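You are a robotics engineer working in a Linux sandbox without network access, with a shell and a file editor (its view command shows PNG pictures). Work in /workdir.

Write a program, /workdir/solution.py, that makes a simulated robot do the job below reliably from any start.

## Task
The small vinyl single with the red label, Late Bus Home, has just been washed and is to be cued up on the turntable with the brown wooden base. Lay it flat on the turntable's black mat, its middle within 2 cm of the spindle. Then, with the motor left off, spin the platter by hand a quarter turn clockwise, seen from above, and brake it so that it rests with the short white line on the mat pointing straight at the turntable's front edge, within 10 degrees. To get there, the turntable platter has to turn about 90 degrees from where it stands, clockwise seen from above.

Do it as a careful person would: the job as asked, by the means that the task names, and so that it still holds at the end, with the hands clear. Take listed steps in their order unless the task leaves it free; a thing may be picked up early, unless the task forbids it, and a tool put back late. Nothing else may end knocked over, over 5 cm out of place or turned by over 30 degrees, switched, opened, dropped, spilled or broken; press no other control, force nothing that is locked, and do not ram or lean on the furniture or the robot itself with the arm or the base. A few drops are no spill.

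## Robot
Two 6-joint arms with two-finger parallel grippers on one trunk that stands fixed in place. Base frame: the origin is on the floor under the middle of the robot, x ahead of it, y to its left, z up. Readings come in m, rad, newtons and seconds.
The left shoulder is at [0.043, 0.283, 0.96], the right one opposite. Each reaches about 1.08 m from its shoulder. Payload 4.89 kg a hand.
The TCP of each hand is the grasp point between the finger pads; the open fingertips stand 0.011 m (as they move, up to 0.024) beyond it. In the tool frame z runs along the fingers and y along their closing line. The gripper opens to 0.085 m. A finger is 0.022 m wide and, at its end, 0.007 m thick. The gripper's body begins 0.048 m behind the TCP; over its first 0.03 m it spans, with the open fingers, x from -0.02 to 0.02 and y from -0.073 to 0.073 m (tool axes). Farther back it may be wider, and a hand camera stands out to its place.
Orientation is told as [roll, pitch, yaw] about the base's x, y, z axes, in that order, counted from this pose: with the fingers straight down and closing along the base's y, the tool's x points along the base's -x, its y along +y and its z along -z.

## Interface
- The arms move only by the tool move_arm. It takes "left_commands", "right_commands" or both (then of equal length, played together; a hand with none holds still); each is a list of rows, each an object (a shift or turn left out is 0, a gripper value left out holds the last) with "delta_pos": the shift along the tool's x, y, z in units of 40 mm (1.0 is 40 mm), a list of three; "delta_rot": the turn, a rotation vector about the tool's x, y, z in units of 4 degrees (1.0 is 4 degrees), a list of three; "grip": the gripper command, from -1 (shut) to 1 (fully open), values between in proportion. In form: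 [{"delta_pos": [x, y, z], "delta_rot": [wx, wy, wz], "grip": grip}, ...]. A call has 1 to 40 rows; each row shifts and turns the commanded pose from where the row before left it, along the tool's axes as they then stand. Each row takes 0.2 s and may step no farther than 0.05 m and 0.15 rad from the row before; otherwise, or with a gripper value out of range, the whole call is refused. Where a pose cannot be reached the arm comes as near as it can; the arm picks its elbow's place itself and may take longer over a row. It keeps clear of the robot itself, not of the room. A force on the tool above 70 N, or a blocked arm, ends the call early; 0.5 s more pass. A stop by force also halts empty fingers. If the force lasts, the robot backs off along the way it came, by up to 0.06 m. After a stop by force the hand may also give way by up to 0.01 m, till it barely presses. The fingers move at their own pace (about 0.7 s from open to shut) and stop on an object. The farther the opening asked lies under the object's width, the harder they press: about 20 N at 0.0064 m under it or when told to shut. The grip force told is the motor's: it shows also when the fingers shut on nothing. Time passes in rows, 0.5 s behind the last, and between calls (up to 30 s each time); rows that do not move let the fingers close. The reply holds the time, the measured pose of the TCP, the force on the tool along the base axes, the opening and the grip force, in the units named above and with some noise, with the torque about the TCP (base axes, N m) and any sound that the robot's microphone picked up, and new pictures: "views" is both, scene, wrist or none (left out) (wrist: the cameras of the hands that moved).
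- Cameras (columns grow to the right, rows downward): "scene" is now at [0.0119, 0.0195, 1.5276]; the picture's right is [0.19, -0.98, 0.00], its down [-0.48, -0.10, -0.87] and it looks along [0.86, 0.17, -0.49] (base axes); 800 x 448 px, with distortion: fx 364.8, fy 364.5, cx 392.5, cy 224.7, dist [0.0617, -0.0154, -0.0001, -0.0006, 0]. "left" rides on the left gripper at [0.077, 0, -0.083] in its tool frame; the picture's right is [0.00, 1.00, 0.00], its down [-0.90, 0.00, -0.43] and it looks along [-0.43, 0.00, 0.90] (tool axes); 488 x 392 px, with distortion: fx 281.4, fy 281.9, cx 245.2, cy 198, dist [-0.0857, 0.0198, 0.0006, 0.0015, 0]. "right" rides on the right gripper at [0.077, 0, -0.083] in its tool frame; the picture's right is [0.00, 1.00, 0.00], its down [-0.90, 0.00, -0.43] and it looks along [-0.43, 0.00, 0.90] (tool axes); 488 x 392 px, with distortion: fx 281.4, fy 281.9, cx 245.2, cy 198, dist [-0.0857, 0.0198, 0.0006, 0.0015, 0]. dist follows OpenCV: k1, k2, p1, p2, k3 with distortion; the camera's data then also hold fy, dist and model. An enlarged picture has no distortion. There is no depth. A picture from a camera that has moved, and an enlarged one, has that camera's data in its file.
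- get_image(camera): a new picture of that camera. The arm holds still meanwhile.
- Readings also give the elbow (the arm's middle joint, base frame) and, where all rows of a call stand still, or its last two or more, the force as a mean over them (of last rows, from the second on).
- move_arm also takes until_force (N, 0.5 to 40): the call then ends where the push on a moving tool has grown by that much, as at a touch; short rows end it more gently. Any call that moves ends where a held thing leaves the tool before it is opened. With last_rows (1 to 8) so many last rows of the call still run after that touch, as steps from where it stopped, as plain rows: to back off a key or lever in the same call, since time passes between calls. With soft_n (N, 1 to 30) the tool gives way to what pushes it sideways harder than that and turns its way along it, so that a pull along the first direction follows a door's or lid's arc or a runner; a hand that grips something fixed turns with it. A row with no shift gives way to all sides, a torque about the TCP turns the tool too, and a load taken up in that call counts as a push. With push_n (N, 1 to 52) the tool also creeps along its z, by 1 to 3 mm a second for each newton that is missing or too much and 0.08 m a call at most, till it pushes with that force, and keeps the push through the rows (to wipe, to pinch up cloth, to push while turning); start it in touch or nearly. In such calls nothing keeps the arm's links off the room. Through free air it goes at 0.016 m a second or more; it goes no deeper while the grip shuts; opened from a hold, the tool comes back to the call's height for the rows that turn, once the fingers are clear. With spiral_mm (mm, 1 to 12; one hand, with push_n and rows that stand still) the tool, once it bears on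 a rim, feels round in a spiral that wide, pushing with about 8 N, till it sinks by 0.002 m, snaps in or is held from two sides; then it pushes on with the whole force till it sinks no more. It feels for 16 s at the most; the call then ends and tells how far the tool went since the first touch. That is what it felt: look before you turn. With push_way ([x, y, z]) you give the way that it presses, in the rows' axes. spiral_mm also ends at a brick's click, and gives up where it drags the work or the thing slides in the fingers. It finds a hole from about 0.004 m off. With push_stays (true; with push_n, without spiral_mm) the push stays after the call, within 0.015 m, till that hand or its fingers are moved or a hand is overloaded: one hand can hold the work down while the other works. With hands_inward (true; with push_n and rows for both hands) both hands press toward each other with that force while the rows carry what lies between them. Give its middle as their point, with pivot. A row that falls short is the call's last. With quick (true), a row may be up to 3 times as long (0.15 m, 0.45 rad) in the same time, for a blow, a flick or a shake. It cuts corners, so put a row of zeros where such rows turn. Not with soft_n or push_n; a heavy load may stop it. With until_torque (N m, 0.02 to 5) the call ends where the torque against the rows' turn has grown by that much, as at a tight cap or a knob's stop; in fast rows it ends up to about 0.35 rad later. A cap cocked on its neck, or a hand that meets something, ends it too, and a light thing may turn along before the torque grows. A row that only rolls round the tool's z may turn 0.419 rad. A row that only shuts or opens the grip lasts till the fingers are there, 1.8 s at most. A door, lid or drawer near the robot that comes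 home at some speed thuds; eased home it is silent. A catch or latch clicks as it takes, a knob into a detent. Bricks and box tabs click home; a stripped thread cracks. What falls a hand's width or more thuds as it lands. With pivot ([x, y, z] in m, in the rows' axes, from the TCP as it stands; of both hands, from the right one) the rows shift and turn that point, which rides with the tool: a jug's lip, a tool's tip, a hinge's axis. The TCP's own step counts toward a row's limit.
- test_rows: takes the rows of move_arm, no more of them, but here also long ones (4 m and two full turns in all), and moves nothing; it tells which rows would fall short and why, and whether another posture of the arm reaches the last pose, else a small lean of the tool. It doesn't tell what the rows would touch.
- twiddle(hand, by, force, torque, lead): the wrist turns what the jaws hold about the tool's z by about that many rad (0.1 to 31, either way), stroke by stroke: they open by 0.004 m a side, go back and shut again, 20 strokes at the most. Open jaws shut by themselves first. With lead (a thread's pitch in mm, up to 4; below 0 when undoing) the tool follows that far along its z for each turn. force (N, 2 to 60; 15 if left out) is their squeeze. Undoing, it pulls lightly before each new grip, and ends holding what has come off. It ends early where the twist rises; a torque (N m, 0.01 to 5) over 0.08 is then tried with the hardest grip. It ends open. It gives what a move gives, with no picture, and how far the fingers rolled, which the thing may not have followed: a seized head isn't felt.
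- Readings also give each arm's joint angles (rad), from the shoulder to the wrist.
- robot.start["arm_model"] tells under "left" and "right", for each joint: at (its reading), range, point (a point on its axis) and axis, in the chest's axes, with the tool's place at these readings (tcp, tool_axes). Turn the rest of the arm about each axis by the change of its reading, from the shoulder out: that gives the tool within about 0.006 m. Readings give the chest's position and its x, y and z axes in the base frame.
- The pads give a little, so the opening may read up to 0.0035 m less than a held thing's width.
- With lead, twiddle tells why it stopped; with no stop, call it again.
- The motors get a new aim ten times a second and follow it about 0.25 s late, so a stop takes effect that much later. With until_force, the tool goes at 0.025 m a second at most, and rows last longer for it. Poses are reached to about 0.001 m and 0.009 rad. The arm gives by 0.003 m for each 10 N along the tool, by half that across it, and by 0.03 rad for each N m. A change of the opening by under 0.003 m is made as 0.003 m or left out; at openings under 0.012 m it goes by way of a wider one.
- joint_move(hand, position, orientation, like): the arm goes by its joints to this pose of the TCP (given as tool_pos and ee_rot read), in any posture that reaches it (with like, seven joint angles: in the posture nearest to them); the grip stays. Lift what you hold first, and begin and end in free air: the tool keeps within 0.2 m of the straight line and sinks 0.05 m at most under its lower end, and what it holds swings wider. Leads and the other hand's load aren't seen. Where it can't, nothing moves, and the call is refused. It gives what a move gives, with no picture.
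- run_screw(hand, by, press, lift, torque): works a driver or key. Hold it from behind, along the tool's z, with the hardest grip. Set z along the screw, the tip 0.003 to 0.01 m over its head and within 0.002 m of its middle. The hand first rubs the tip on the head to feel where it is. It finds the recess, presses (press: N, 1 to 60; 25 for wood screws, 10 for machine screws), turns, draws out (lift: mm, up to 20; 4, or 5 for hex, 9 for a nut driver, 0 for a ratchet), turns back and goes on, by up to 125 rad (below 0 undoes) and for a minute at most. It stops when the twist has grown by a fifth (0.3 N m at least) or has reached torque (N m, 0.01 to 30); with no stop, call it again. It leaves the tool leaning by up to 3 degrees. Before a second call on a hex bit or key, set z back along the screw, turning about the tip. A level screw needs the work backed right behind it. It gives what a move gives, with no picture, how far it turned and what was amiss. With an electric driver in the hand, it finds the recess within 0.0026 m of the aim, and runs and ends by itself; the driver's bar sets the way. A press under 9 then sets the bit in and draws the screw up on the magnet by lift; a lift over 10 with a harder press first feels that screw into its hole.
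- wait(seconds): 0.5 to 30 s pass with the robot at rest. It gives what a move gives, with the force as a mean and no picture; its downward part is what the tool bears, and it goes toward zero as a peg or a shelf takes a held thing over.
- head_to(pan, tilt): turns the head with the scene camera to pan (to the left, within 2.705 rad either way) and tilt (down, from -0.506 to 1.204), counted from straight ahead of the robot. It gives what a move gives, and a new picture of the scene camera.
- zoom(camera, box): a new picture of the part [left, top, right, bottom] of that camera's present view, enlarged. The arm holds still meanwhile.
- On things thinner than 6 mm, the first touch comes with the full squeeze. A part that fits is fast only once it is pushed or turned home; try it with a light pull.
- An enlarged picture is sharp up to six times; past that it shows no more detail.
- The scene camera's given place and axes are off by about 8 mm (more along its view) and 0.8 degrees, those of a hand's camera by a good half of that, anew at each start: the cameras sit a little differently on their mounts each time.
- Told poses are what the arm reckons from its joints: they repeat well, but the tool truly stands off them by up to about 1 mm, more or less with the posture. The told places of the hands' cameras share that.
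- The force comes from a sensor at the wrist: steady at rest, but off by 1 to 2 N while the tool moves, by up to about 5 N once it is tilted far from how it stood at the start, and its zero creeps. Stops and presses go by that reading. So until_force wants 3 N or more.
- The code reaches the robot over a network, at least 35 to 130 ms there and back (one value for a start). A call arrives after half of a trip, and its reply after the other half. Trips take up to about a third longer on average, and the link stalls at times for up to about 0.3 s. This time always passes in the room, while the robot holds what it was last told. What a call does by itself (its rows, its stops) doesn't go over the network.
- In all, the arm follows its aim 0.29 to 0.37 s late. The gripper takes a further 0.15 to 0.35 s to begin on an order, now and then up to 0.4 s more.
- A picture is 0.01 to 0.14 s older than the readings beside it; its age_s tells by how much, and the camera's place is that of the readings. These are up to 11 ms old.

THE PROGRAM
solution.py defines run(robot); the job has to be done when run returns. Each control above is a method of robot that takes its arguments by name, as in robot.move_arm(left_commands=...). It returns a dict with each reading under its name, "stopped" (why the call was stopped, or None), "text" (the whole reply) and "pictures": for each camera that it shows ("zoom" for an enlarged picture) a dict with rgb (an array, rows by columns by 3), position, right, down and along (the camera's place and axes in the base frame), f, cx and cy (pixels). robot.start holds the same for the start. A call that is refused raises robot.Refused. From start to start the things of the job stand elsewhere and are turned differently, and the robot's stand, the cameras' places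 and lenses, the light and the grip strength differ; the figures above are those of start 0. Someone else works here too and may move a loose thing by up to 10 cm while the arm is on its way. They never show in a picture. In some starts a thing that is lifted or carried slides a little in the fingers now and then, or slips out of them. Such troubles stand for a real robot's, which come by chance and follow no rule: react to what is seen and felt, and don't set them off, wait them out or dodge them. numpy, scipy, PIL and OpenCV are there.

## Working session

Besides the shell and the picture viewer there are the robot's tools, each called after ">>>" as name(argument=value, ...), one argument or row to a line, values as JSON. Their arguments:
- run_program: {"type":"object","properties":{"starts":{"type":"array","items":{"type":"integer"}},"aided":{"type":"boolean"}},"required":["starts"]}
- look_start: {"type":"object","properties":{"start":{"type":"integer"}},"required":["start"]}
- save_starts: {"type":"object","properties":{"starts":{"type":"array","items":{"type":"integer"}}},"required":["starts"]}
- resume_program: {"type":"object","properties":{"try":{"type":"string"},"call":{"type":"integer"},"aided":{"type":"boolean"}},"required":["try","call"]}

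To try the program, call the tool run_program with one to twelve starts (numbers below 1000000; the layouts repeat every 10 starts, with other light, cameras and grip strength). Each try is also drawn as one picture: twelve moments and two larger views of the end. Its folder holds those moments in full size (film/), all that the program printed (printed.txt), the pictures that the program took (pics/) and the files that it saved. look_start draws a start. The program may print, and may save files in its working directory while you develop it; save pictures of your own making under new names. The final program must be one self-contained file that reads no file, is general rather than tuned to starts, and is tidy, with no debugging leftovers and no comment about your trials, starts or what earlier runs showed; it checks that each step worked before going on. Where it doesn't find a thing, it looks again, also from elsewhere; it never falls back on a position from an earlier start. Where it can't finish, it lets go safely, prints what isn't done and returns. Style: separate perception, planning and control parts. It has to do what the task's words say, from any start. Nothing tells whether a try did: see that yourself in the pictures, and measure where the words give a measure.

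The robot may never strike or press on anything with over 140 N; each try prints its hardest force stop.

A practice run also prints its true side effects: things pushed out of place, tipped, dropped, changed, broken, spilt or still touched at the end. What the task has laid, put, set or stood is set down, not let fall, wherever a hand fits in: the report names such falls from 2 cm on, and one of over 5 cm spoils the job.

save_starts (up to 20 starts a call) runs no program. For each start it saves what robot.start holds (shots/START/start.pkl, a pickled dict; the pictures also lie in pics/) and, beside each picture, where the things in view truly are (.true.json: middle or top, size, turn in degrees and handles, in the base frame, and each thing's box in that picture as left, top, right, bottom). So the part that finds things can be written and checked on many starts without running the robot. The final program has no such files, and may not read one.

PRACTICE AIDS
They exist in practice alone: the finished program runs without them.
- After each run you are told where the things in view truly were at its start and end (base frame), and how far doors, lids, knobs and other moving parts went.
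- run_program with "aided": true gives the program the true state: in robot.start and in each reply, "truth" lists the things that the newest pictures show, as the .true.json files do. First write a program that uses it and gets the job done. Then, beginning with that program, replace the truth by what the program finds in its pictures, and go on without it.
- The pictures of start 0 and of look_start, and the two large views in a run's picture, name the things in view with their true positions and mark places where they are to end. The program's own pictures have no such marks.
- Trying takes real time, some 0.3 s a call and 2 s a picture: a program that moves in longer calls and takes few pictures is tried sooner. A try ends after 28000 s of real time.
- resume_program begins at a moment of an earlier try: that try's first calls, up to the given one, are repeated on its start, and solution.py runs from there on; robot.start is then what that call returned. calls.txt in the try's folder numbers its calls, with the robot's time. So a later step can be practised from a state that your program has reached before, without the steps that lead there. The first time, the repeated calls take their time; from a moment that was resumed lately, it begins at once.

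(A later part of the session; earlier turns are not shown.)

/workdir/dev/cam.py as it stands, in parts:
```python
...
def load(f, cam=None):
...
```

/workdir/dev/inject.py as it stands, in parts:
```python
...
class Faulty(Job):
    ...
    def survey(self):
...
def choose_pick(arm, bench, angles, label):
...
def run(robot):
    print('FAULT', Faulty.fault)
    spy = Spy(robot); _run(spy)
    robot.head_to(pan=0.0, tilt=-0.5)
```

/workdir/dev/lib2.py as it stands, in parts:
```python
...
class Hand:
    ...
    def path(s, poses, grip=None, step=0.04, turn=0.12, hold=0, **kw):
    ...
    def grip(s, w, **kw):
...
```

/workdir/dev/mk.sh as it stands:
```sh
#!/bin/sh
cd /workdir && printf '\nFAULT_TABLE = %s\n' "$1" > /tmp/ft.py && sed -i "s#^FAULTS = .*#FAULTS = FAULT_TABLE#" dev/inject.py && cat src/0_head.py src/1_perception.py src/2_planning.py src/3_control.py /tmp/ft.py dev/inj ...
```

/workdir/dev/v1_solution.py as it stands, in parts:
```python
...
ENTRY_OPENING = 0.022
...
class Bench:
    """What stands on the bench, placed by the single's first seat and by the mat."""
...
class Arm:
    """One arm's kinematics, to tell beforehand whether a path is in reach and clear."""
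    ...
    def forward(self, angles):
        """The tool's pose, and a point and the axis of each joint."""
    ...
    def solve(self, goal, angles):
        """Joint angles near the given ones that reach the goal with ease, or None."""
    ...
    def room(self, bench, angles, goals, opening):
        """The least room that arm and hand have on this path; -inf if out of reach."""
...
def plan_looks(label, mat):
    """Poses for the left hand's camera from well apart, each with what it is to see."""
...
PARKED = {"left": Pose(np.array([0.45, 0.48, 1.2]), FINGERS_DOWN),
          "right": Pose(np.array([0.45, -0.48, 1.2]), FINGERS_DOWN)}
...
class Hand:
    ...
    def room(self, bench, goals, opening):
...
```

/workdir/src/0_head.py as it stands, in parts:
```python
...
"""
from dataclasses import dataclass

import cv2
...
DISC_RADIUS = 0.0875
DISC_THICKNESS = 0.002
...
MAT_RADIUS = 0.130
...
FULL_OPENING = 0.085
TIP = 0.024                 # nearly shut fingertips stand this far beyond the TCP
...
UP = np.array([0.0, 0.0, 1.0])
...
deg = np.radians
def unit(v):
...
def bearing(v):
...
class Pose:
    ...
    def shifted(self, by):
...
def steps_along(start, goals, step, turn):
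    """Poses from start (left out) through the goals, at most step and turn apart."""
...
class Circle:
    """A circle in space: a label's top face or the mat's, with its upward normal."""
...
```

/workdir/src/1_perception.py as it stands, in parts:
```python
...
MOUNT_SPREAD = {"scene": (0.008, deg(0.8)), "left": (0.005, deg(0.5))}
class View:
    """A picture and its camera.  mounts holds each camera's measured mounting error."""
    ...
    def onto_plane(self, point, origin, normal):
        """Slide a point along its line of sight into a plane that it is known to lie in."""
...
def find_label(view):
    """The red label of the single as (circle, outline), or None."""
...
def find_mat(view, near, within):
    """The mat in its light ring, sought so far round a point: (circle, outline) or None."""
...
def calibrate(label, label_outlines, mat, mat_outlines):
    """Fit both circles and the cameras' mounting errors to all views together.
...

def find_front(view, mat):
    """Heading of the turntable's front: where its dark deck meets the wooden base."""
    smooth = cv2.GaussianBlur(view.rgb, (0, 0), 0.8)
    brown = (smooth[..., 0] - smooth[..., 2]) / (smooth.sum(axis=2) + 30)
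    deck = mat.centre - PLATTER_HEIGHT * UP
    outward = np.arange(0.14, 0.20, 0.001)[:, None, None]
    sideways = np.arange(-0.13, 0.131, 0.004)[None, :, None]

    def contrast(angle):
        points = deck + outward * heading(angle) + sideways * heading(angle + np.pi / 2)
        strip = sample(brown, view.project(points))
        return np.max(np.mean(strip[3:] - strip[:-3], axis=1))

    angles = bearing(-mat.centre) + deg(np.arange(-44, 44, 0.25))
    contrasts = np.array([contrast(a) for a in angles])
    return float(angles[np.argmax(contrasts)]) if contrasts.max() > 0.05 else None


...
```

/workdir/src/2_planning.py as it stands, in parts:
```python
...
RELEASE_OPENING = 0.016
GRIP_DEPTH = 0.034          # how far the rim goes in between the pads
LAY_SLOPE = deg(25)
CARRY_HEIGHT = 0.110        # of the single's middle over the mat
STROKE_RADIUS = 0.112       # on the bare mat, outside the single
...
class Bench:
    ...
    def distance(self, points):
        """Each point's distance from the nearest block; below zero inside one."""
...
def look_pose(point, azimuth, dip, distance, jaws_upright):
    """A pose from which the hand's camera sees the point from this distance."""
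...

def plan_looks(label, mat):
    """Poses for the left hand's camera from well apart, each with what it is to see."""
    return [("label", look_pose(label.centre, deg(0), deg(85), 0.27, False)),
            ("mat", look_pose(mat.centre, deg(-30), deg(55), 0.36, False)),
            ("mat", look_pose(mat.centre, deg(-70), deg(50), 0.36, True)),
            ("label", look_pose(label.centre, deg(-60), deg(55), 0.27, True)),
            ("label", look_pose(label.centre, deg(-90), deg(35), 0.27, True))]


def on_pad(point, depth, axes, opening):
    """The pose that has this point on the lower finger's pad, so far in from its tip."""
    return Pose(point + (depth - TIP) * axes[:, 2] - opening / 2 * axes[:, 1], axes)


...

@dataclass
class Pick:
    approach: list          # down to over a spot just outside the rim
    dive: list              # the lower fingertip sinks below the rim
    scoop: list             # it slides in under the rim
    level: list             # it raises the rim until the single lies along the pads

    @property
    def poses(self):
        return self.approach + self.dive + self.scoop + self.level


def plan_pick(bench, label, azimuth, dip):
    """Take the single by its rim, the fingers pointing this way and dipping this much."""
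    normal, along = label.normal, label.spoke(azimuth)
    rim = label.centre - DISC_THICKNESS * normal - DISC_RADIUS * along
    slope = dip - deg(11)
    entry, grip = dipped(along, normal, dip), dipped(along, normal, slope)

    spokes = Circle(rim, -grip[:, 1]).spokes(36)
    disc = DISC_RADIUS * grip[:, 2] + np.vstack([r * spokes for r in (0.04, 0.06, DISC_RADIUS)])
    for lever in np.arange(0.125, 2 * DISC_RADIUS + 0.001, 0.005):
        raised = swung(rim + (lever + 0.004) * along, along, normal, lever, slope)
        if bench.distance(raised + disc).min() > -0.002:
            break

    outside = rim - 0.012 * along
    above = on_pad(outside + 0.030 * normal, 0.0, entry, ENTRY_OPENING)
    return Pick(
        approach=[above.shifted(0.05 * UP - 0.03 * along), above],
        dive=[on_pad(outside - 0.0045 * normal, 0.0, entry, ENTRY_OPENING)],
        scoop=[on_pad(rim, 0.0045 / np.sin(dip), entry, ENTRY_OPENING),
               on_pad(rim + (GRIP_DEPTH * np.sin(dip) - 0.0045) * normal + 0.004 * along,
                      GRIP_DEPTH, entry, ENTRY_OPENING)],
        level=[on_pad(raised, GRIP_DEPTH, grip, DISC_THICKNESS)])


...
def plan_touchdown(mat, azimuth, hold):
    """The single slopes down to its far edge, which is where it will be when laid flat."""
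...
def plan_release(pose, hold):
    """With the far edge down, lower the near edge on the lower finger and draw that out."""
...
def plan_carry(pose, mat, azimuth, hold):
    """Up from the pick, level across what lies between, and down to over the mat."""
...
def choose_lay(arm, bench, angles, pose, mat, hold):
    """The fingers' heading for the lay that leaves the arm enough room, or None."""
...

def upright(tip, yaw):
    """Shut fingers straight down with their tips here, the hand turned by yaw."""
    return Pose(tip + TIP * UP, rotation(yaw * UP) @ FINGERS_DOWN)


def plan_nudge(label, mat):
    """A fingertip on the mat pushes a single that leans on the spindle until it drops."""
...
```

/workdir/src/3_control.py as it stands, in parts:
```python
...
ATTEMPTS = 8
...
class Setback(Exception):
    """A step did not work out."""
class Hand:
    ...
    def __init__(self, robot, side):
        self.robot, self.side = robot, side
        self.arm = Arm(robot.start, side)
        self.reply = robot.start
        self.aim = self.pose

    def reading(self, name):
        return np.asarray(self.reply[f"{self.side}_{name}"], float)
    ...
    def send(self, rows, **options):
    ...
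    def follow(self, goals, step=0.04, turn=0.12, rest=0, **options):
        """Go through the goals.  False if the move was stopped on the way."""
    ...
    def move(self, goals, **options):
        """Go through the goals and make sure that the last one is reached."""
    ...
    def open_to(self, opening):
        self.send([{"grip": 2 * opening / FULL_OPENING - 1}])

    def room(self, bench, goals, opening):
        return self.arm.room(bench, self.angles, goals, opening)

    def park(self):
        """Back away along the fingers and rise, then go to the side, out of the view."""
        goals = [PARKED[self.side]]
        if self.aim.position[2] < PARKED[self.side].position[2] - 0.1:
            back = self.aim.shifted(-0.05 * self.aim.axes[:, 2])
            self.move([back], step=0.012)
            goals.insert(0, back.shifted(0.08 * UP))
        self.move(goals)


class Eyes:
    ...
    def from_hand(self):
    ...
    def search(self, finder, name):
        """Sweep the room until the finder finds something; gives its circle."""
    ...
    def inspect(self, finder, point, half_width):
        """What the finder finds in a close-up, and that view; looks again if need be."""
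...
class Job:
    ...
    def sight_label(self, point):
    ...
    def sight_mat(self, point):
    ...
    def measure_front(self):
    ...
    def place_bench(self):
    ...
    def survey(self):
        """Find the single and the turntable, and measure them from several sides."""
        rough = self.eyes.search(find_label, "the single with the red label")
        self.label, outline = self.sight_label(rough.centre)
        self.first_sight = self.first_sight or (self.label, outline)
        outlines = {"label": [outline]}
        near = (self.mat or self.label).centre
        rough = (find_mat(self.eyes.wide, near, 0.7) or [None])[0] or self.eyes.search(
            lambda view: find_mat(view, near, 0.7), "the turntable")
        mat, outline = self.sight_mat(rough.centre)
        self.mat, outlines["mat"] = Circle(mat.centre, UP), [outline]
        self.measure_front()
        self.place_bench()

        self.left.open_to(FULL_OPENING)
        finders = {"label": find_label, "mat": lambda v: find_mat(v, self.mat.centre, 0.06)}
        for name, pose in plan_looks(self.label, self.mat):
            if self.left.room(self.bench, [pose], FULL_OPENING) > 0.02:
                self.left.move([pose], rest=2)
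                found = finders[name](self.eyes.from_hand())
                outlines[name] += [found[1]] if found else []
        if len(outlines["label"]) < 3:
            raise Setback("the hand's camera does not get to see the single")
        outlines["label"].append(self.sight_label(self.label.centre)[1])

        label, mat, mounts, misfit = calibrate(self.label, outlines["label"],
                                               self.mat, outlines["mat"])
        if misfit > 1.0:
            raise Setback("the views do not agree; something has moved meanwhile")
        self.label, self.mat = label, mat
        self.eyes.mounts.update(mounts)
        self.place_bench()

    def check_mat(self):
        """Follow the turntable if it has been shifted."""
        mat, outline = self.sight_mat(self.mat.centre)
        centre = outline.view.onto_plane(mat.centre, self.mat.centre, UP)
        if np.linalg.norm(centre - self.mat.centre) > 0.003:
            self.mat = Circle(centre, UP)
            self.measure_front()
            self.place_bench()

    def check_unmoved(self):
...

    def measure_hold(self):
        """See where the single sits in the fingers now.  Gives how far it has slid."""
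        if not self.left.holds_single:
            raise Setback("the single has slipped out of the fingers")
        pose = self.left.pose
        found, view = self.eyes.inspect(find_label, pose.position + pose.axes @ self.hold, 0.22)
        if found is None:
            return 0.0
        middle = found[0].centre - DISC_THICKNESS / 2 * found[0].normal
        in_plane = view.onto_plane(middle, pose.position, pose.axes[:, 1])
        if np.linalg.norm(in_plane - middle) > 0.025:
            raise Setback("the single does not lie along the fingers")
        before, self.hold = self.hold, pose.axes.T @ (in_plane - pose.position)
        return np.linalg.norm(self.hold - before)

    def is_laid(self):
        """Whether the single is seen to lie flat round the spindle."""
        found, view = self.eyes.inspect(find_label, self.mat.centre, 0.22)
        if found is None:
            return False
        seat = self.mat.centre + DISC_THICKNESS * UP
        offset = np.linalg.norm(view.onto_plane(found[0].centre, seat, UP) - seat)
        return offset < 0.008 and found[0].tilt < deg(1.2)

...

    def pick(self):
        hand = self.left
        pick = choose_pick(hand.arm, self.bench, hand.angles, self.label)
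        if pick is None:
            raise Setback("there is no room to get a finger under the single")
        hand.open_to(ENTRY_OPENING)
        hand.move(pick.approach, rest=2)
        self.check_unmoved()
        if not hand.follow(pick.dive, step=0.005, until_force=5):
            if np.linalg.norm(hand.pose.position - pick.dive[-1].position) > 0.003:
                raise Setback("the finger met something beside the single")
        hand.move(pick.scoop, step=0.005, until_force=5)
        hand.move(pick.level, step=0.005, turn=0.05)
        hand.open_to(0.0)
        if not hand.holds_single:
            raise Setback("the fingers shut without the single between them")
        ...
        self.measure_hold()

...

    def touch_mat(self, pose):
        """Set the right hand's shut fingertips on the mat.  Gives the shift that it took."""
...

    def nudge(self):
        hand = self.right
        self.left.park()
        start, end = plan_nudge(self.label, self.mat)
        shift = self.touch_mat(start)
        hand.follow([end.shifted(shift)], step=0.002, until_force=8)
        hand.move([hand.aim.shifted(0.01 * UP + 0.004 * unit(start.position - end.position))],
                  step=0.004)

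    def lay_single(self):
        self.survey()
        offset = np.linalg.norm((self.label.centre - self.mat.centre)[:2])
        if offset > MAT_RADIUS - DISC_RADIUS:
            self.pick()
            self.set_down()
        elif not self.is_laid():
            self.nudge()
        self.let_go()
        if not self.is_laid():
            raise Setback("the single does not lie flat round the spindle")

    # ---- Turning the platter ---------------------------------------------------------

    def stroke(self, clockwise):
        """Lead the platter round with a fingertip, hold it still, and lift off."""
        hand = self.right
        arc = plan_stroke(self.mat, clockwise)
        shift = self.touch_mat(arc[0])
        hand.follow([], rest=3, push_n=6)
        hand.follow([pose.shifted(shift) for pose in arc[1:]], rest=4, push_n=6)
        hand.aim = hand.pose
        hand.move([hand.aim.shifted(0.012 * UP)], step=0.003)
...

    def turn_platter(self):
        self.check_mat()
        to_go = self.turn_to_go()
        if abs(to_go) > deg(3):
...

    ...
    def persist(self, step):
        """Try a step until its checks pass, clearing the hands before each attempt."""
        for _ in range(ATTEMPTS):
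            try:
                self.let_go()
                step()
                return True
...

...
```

View /workdir/runs/010_start200/film.png

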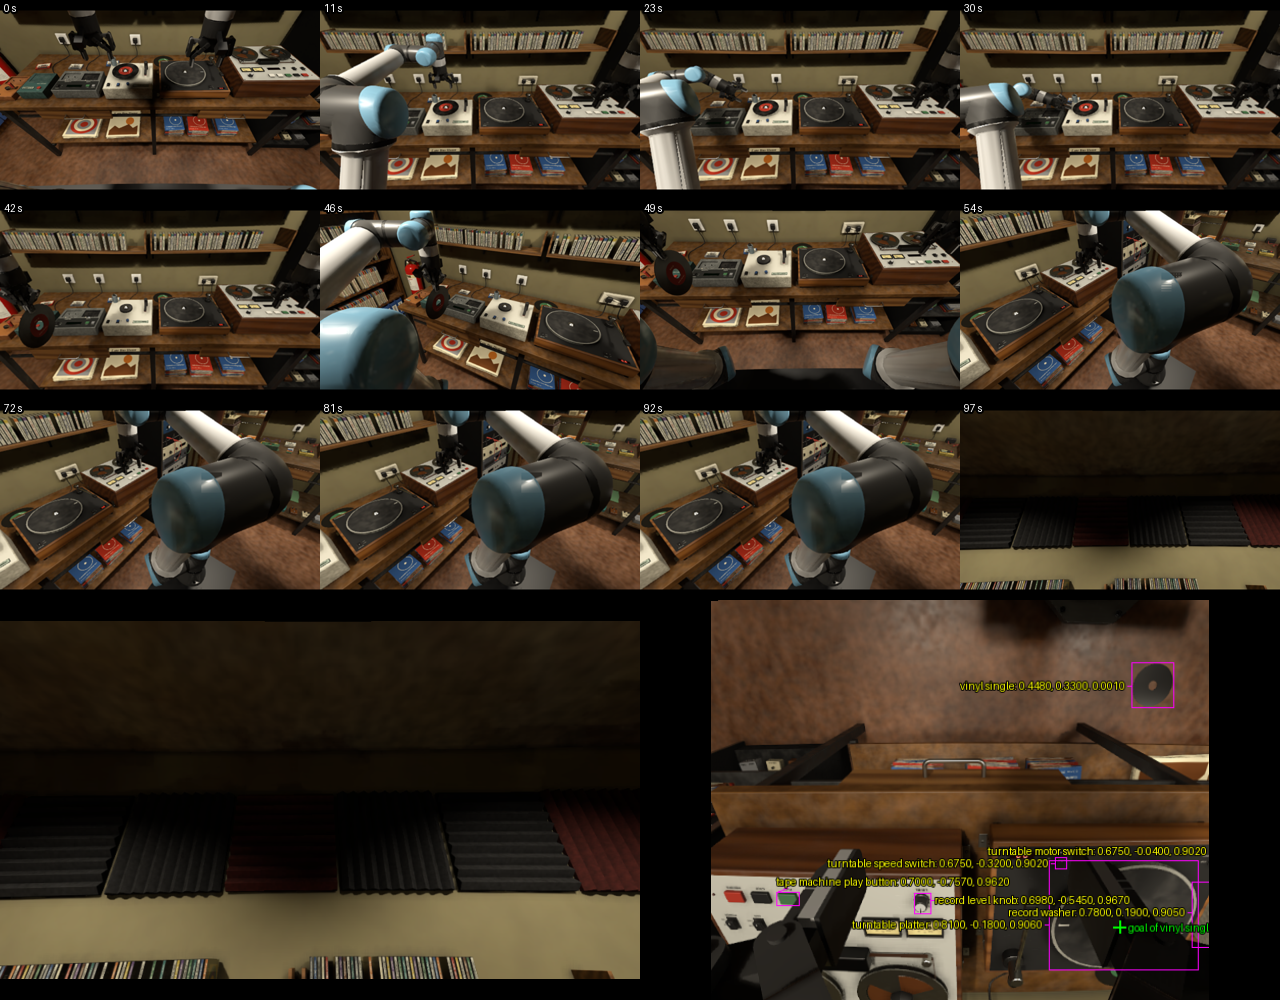

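```bash
cd /workdir && cat > dev/tp2.py <<'EOF'
import sys, glob, pickle, time
exec(open('/workdir/src/0_head.py').read()); exec(open('/workdir/src/1_perception.py').read())
np.set_printoptions(precision=1, suppress=True, linewidth=200)
def tr(r, n):
    for t in r['truth']:
        if t['name'] == n: return t
for D in sorted(glob.glob('/workdir/runs/007_*')):
    mounts = {c: np.zeros(6) for c in MOUNT_SPREAD}
    def V(n):
        r = pickle.load(open(f'{D}/{n}.pkl', 'rb')); k = list(r['pictures'])[0]
        return View(r['pictures'][k], 'left' if k == 'left' else 'scene', mounts), r
    t0 = time.time()
    v, r = V('head'); C = np.array(tr(r, 'vinyl single')['centre']) + [0, 0, .001]; S = np.array(tr(r, 'turntable mat')['top'])
    l0 = find_label(v); m0 = find_mat(v, l0[0].centre, 0.7)
    l1 = find_label(V('zC')[0]); m1 = find_mat(V('zS')[0], m0[0].centre, 0.12)
    ls = [l1] + [find_label(V('v%d'%n)[0]) for n in range(5)]
    ms = [m1] + [find_mat(V('v%d'%n)[0], m1[0].centre, 0.06) for n in range(5)]
    lab, mat, mo, worst = calibrate(l1[0], [x[1] for x in ls if x], m1[0], [x[1] for x in ms if x])
    print(D[-7:], ''.join('x' if x else '.' for x in ls), ''.join('x' if x else '.' for x in ms), 'lab', (lab.centre - C) * 1000, '%.1f' % np.degrees(lab.tilt), 'mat', (mat.centre - S) * 1000, 'w%.2f' % worst, '%.1fs'%(time.time()-t0))
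EOF
python3 dev/tp2.py
cat > dev/tplan2.py <<'EOF'
import sys, pickle, time
sys.path.insert(0,'/workdir')
for f in ('0_head','1_perception','2_planning','3_control'): exec(open(f'/workdir/src/{f}.py').read())
np.set_printoptions(precision=3, suppress=True, linewidth=200)
st=pickle.load(open('/workdir/shots/0/start.pkl','rb')); arm=Arm(st,'left')
def go(q,goals):
    for p in steps_along(arm.forward(q)[0],goals,.03,.12): q=arm.solve(p,q)
    return q
q0=go(np.array(st['left_joint angles']),[PARKED['left']])
for W,C,n in [((.8,.22),(0.807,-0.041,.914),(0,.19,.98)),((.8,.22),(0.81,-0.167,.928),(0,.13,.99)),((.85,.17),(0.879,-0.214,.928),(.1,.09,.99)),((.8,.22),(0.811,-0.205,.928),(0,-.13,.99)),((.85,.17),(0.861,-0.255,.928),(0,-.13,.99))]:
    W=np.array([*W,.932]); S=W+[.01,-.4,-.018]; bench=Bench(W,S,np.pi); label=Circle(np.array(C),unit(np.array(n))); q=q0; out=[]
    for _,p in plan_looks(label,Circle(S,UP)):
        r=arm.room(bench,q,[p],.085); out.append(r)
        if r>.02: q=go(q,[p])
    t0=time.time(); p=choose_pick(arm,bench,q,label)
    print(C,np.array(out),p and (np.degrees(bearing(p.dive[0].axes[:, 2])).round(), np.degrees(np.arcsin(-p.dive[0].axes[2, 2])).round(), arm.room(bench, q, p.poses, ENTRY_OPENING)),'%.1fs'%(time.time()-t0))
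EOF
python3 dev/tplan2.py
```

```text
start10 xx..xx x.xx.x lab [-1.1  0.5  0. ] 0.1 mat [-1.6  1.3 -0.8] w0.31 1.4s
start11 xx..xx x.xx.x lab [ 1.5 -0.3 -0. ] 0.1 mat [ 0.2 -0.2  0.8] w0.24 1.3s
start17 xx..xx x.xx.x lab [-0.7  0.6 -0.7] 0.1 mat [-0.5  0.9 -1.6] w0.62 1.3s
start18 xx..xx x.xx.x lab [0.9 1.2 0.2] 0.2 mat [0.8 1.7 0. ] w0.28 1.3s
start19 xx..xx x.xx.. lab [-0.7 -1.6  0.7] 0.1 mat [-0.5 -0.9 -0.4] w0.22 1.4s
start20 xx..xx x.xx.. lab [0.1 0.1 0.7] 0.1 mat [0.1 1.3 0.2] w0.26 1.3s
_start3 xx..xx x.xx.x lab [ 0.2 -1.3 -0.9] 0.2 mat [-0.4 -1.  -1.4] w0.41 1.3s
_start4 xx..xx x.xx.x lab [0.5 0.4 0.1] 0.1 mat [ 0.1  0.8 -0.3] w0.25 1.3s
_start5 xx..xx x.xx.x lab [-0.   0.3 -0.5] 0.1 mat [-0.9  1.1 -1. ] w0.33 1.3s
_start6 xx..xx x.xx.. lab [-1.4 -0.1  0.2] 0.0 mat [-1.6  1.  -0.8] w0.21 1.2s
(0.807, -0.041, 0.914) [ -inf 0.171 0.134 0.057 0.018] (np.float64(-23.0), np.float64(36.0), np.float64(0.0011424827765597056)) 0.9s
(0.81, -0.167, 0.928) [ -inf 0.171 0.134 0.111 0.013] (np.float64(10.0), np.float64(34.0), np.float64(0.002269799704954445)) 0.6s
(0.879, -0.214, 0.928) [ -inf 0.172 0.134 0.111 0.008] (np.float64(-35.0), np.float64(34.0), np.float64(0.0027204891211894955)) 0.3s
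(0.811, -0.205, 0.928) [ -inf 0.171 0.134 0.111 0.042] (np.float64(-90.0), np.float64(32.0), np.float64(0.0025655808197374633)) 0.0s
(0.861, -0.255, 0.928) [ -inf 0.172 0.134 0.111 0.042] (np.float64(-90.0), np.float64(39.0), np.float64(0.009269779979551362)) 0.0s
```

```bash
cd /workdir && python3 - <<'EOF'
p='src/3_control.py'; s=open(p).read()
def rep(a,b):
    global s
    assert s.count(a)==1,(s.count(a),a)
    s=s.replace(a,b)
rep('''        self.reply = robot.start
        self.aim = self.pose
''','''        self.reply = robot.start
        self.aim = self.pose
        self.shut = False
''')
rep('''    @property
    def holds_single(self):
        return 0.0008 < self.reading("width") < 0.006 and self.reading("finger_force") > 3

''','')
rep('''        self.send([{"grip": 2 * opening / FULL_OPENING - 1}])
''','''        self.send([{"grip": 2 * opening / FULL_OPENING - 1}])
        self.shut = opening == 0.0

    def holds(self):
        """Whether something is between the shut fingers.  A slack grip is shut afresh."""
        for _ in range(4):
            if self.shut and self.reading("width") > 1.6 * DISC_THICKNESS:
                self.open_to(0.0)
        return self.shut and self.reading("width") > 0.3 * DISC_THICKNESS
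''')
rep('''        """Back away along the fingers and rise, then go to the side, out of the view."""
        goals = [PARKED[self.side]]
        if self.aim.position[2] < PARKED[self.side].position[2] - 0.1:
            back = self.aim.shifted(-0.05 * self.aim.axes[:, 2])
            self.move([back], step=0.012)
            goals.insert(0, back.shifted(0.08 * UP))
        self.move(goals)
''','''        """Rise clear of the machines, then go to the side, out of the head's view."""
        parked = PARKED[self.side]
        rise = parked.position[2] - 0.13 - self.aim.position[2]
        if rise > 0.005:
            self.move([self.aim.shifted(rise * UP)], step=0.025)
        if np.linalg.norm(parked.position - self.aim.position) > 0.005:
            self.move([parked])
''')
a=s.index("        self.left.open_to(FULL_OPENING)\n"); b=s.index("    def check_mat(self):")
s=s[:a]+'''        self.left.open_to(FULL_OPENING)
        for at_mat, pose in plan_looks(self.label, self.mat):
            if self.left.room(self.bench, [pose], FULL_OPENING) > 0.02:
                self.left.move([pose], rest=2)
                view = self.eyes.from_hand()
                labels.append(find_label(view))
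                mats.append(find_mat(view, self.mat.centre, 0.06) if at_mat else None)
        labels, mats = ([found[1] for found in finds if found] for finds in (labels, mats))
        if len(labels) < 2 or len(mats) < 2:
            raise Setback("the hand's camera does not get to see both the single and the mat")
        labels.append(self.sight_label(self.label.centre)[1])

        label, mat, mounts, misfit = calibrate(self.label, labels, self.mat, mats)
        if misfit > 1.0:
            raise Setback("the views of the single and the mat do not agree")
        self.label, self.mat = label, mat
        self.eyes.mounts.update(mounts)
        self.place_bench()

'''+s[b:]
a=s.index("        rough = self.eyes.search(find_label"); b=s.index("        self.measure_front()\n        self.place_bench()\n\n        self.left.open_to(FULL")
s=s[:a]+'''        rough = self.eyes.search(find_label, "the single with the red label")
        labels = [self.sight_label(rough.centre)]
        self.label = labels[0][0]
        self.first_sight = self.first_sight or labels[0]
        rough = self.mat or self.eyes.search(lambda view: find_mat(view, self.label.centre, 0.7),
                                             "the turntable")
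        mats = [self.sight_mat(rough.centre)]
        self.mat = Circle(mats[0][0].centre, UP)
'''+s[b:]
a=s.index("    def measure_hold(self):"); b=s.index("    def is_laid(self):")
s=s[:a]+'''    def measure_hold(self):
        """See where the single sits in the fingers now.  Gives how far it has slid."""
        for _ in range(3):
            if not self.left.holds():
                raise Setback("the single has slipped out of the fingers")
            pose = self.left.pose
            found, view = self.eyes.inspect(find_label, pose.position + pose.axes @ self.hold, 0.22)
            hold = found and hold_of(view, found[0], pose)
            if hold is not None:
                slid, self.hold = np.linalg.norm(hold - self.hold), hold
                return slid
            self.left.open_to(0.0)
        raise Setback("the single is not seen to lie along the fingers")

'''+s[b:]
a=s.index("    def pick(self):"); b=s.index("    def touch_mat(self, pose):")
s=s[:a]+'''    def take(self, pick):
        hand = self.left
        hand.open_to(ENTRY_OPENING)
        hand.move(pick.approach, rest=2)
        self.check_unmoved()
        if not hand.follow(pick.dive, step=0.005, until_force=5):
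            if np.linalg.norm(hand.pose.position - pick.dive[-1].position) > 0.003:
                raise Setback("the finger met something beside the single")
        hand.move(pick.scoop, step=0.005, until_force=5)
        hand.move(pick.level, step=0.005, turn=0.05)
        self.hold = np.array([0.0, 0.0, TIP + DISC_RADIUS - GRIP_DEPTH])
        hand.open_to(0.0)
        if not hand.holds():
            raise Setback("the fingers shut without the single between them")
        hand.move([hand.aim.shifted(0.03 * UP)], step=0.015)
        self.measure_hold()

    def set_down(self):
        hand = self.left
        self.check_mat()
        azimuth = choose_lay(hand.arm, self.bench, hand.angles, hand.aim, self.mat, self.hold)
        if azimuth is None:
            raise Setback("the arm has no room to lay the single down")
        for pose, step in zip(plan_carry(hand.aim, self.mat, azimuth, self.hold),
                              (0.015, 0.025, 0.012)):
            if not hand.holds():
                raise Setback("the single has slipped out of the fingers")
            hand.move([pose], step=step, turn=0.06)
        self.measure_hold()
        for _ in range(4):
            touchdown = plan_touchdown(self.mat, azimuth, self.hold)
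            hand.move([touchdown.shifted(0.008 * UP), touchdown], step=0.005)
            if self.measure_hold() < 0.0025:
                break
        self.release()
        hand.park()

    def release(self):
        hand = self.left
        poses = plan_release(hand.aim, self.hold)
        hand.open_to(RELEASE_OPENING)
        if not hand.follow(poses, step=0.004, turn=0.04, until_force=8):
            raise Setback("the hand met something while it lowered the single")

    def clear_hands(self):
        """Draw the empty left hand out from whatever it is under, and park both hands."""
        hand = self.left
        if hand.shut:
            hand.open_to(ENTRY_OPENING)
        if self.bench and self.bench.distance(hand.aim.position[None])[0] < 0.1:
            way_out = plan_way_out(hand.arm, self.bench, hand.angles, hand.aim)
            hand.follow([way_out], step=0.005, until_force=8)
        hand.park()
        self.right.park()

    def let_go(self):
        """Set the single down, if it is still held, on what is under it; clear the hands."""
        hand = self.left
        if hand.holds():
            lowest = plan_descent(hand.arm, self.bench, hand.angles, hand.aim, self.hold)
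            hand.follow([lowest], step=0.004, until_force=4)
            with suppress(Setback):
                self.release()
        self.clear_hands()

'''+s[b:]
a=s.index("    def nudge(self):"); b=s.index("    # ---- Turning the platter")
s=s[:a]+'''    def nudge(self):
        hand = self.right
        self.left.park()
        start, end = plan_nudge(self.label, self.mat)
        shift = self.touch_mat(start)
        hand.follow([end.shifted(shift)], step=0.002, until_force=8)
        hand.move([hand.aim.shifted(0.01 * UP + 0.004 * unit(start.position - end.position))],
                  step=0.004)
        hand.park()

    def lay_single(self):
        hand = self.left
        if not hand.holds():
            self.clear_hands()
            self.survey()
            on_mat = lies_within(self.label, self.mat)
            if on_mat and self.is_laid():
                return
            pick = choose_pick(hand.arm, self.bench, hand.angles, self.label)
            if pick:
                self.take(pick)
            elif on_mat:
                self.nudge()
            else:
                raise Setback("there is no room to get a finger under the single")
        if hand.holds():
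            self.set_down()
        if not self.is_laid():
            raise Setback("the single does not lie flat round the spindle")

'''+s[b:]
rep('''    def turn_platter(self):
        self.check_mat()''','''    def turn_platter(self):
        self.clear_hands()
        self.check_mat()''')
rep('''        """Try a step until its checks pass, clearing the hands before each attempt."""
        for _ in range(ATTEMPTS):
            try:
                self.let_go()
                step()''','''        """Try a step until its checks pass; let go if they never do."""
        for _ in range(ATTEMPTS):
            try:
                step()''')
open(p,'w').write(s)

p='src/0_head.py'; s=open(p).read()
rep("from dataclasses import dataclass\n","from contextlib import suppress\nfrom dataclasses import dataclass\n")
open(p,'w').write(s)

p='src/1_perception.py'; s=open(p).read()
rep('''def find_front(view, mat):''','''def hold_of(view, label, pose):
    """The held single's middle in the tool frame, or None if it does not lie along the pads."""
    middle = label.centre - DISC_THICKNESS / 2 * label.normal
    in_plane = view.onto_plane(middle, pose.position, pose.axes[:, 1])
    if np.linalg.norm(in_plane - middle) > 0.02 or -label.normal @ pose.axes[:, 1] < np.cos(deg(3)):
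        return None
    return pose.axes.T @ (in_plane - pose.position)


def find_front(view, mat):''')
open(p,'w').write(s)

p='src/2_planning.py'; s=open(p).read()
rep("CARRY_HEIGHT = 0.110 ","CARRY_HEIGHT = 0.120 ")
a=s.index("def plan_looks("); b=s.index("def on_pad(")
s=s[:a]+'''def plan_looks(label, mat):
    """Poses for the left hand's camera from well apart, and whether each faces the mat."""
    return [(False, look_pose(label.centre, deg(0), deg(85), 0.27, False)),
            (True, look_pose(mat.centre, deg(-30), deg(55), 0.36, False)),
            (True, look_pose(mat.centre, deg(-70), deg(50), 0.36, True)),
            (False, look_pose(label.centre, deg(-60), deg(55), 0.27, True)),
            (False, look_pose(label.centre, deg(-90), deg(35), 0.27, True))]


'''+s[b:]
rep('''@dataclass
class Pick:''','''def disc_points(middle, axes):
    """Points on a single that lies along the pads of a tool with these axes."""
    spokes = Circle(middle, -axes[:, 1]).spokes(36)
    return middle + np.vstack([radius * spokes for radius in (0.04, 0.06, DISC_RADIUS)])


@dataclass
class Pick:''')
rep('''    spokes = Circle(rim, -grip[:, 1]).spokes(36)
    disc = DISC_RADIUS * grip[:, 2] + np.vstack([r * spokes for r in (0.04, 0.06, DISC_RADIUS)])
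''','')
rep("if bench.distance(raised + disc).min() > -0.002:","if bench.distance(disc_points(raised + DISC_RADIUS * grip[:, 2], grip)).min() > -0.002:")
rep('''def upright(tip, yaw):''','''def plan_descent(arm, bench, angles, pose, hold):
    """Straight down until the held single, or else the arm, is about to touch."""
    for _ in range(60):
        lower = pose.shifted(-0.004 * UP)
        disc = disc_points(lower.position + lower.axes @ hold, lower.axes)
        if bench.distance(disc).min() < 0 or arm.room(bench, angles, [lower], 0.0) < 0.004:
            break
        pose = lower
    return pose


def plan_way_out(arm, bench, angles, pose):
    """Back along the fingers, as far as there is room."""
    for length in (0.05, 0.04, 0.03, 0.02, 0.01):
        back = pose.shifted(-length * pose.axes[:, 2])
        if arm.room(bench, angles, [back], ENTRY_OPENING) > 0.006:
            return back
    return pose


def lies_within(label, mat):
    """Whether the whole single is over the mat."""
    return np.linalg.norm((label.centre - mat.centre)[:2]) < MAT_RADIUS - DISC_RADIUS


def upright(tip, yaw):''')
open(p,'w').write(s)

p='dev/inject.py'; s=open(p).read()
s=s.replace("    robot.head_to(pan=0.0, tilt=-0.5)\n","")
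open(p,'w').write(s)
EOF
dev/mk.sh "{204:('drop',.75),206:('drop',2),208:('mislay',(.02,.02)),209:('drop',-1),210:('abort',.4)}"
```

```text
(no output)
```

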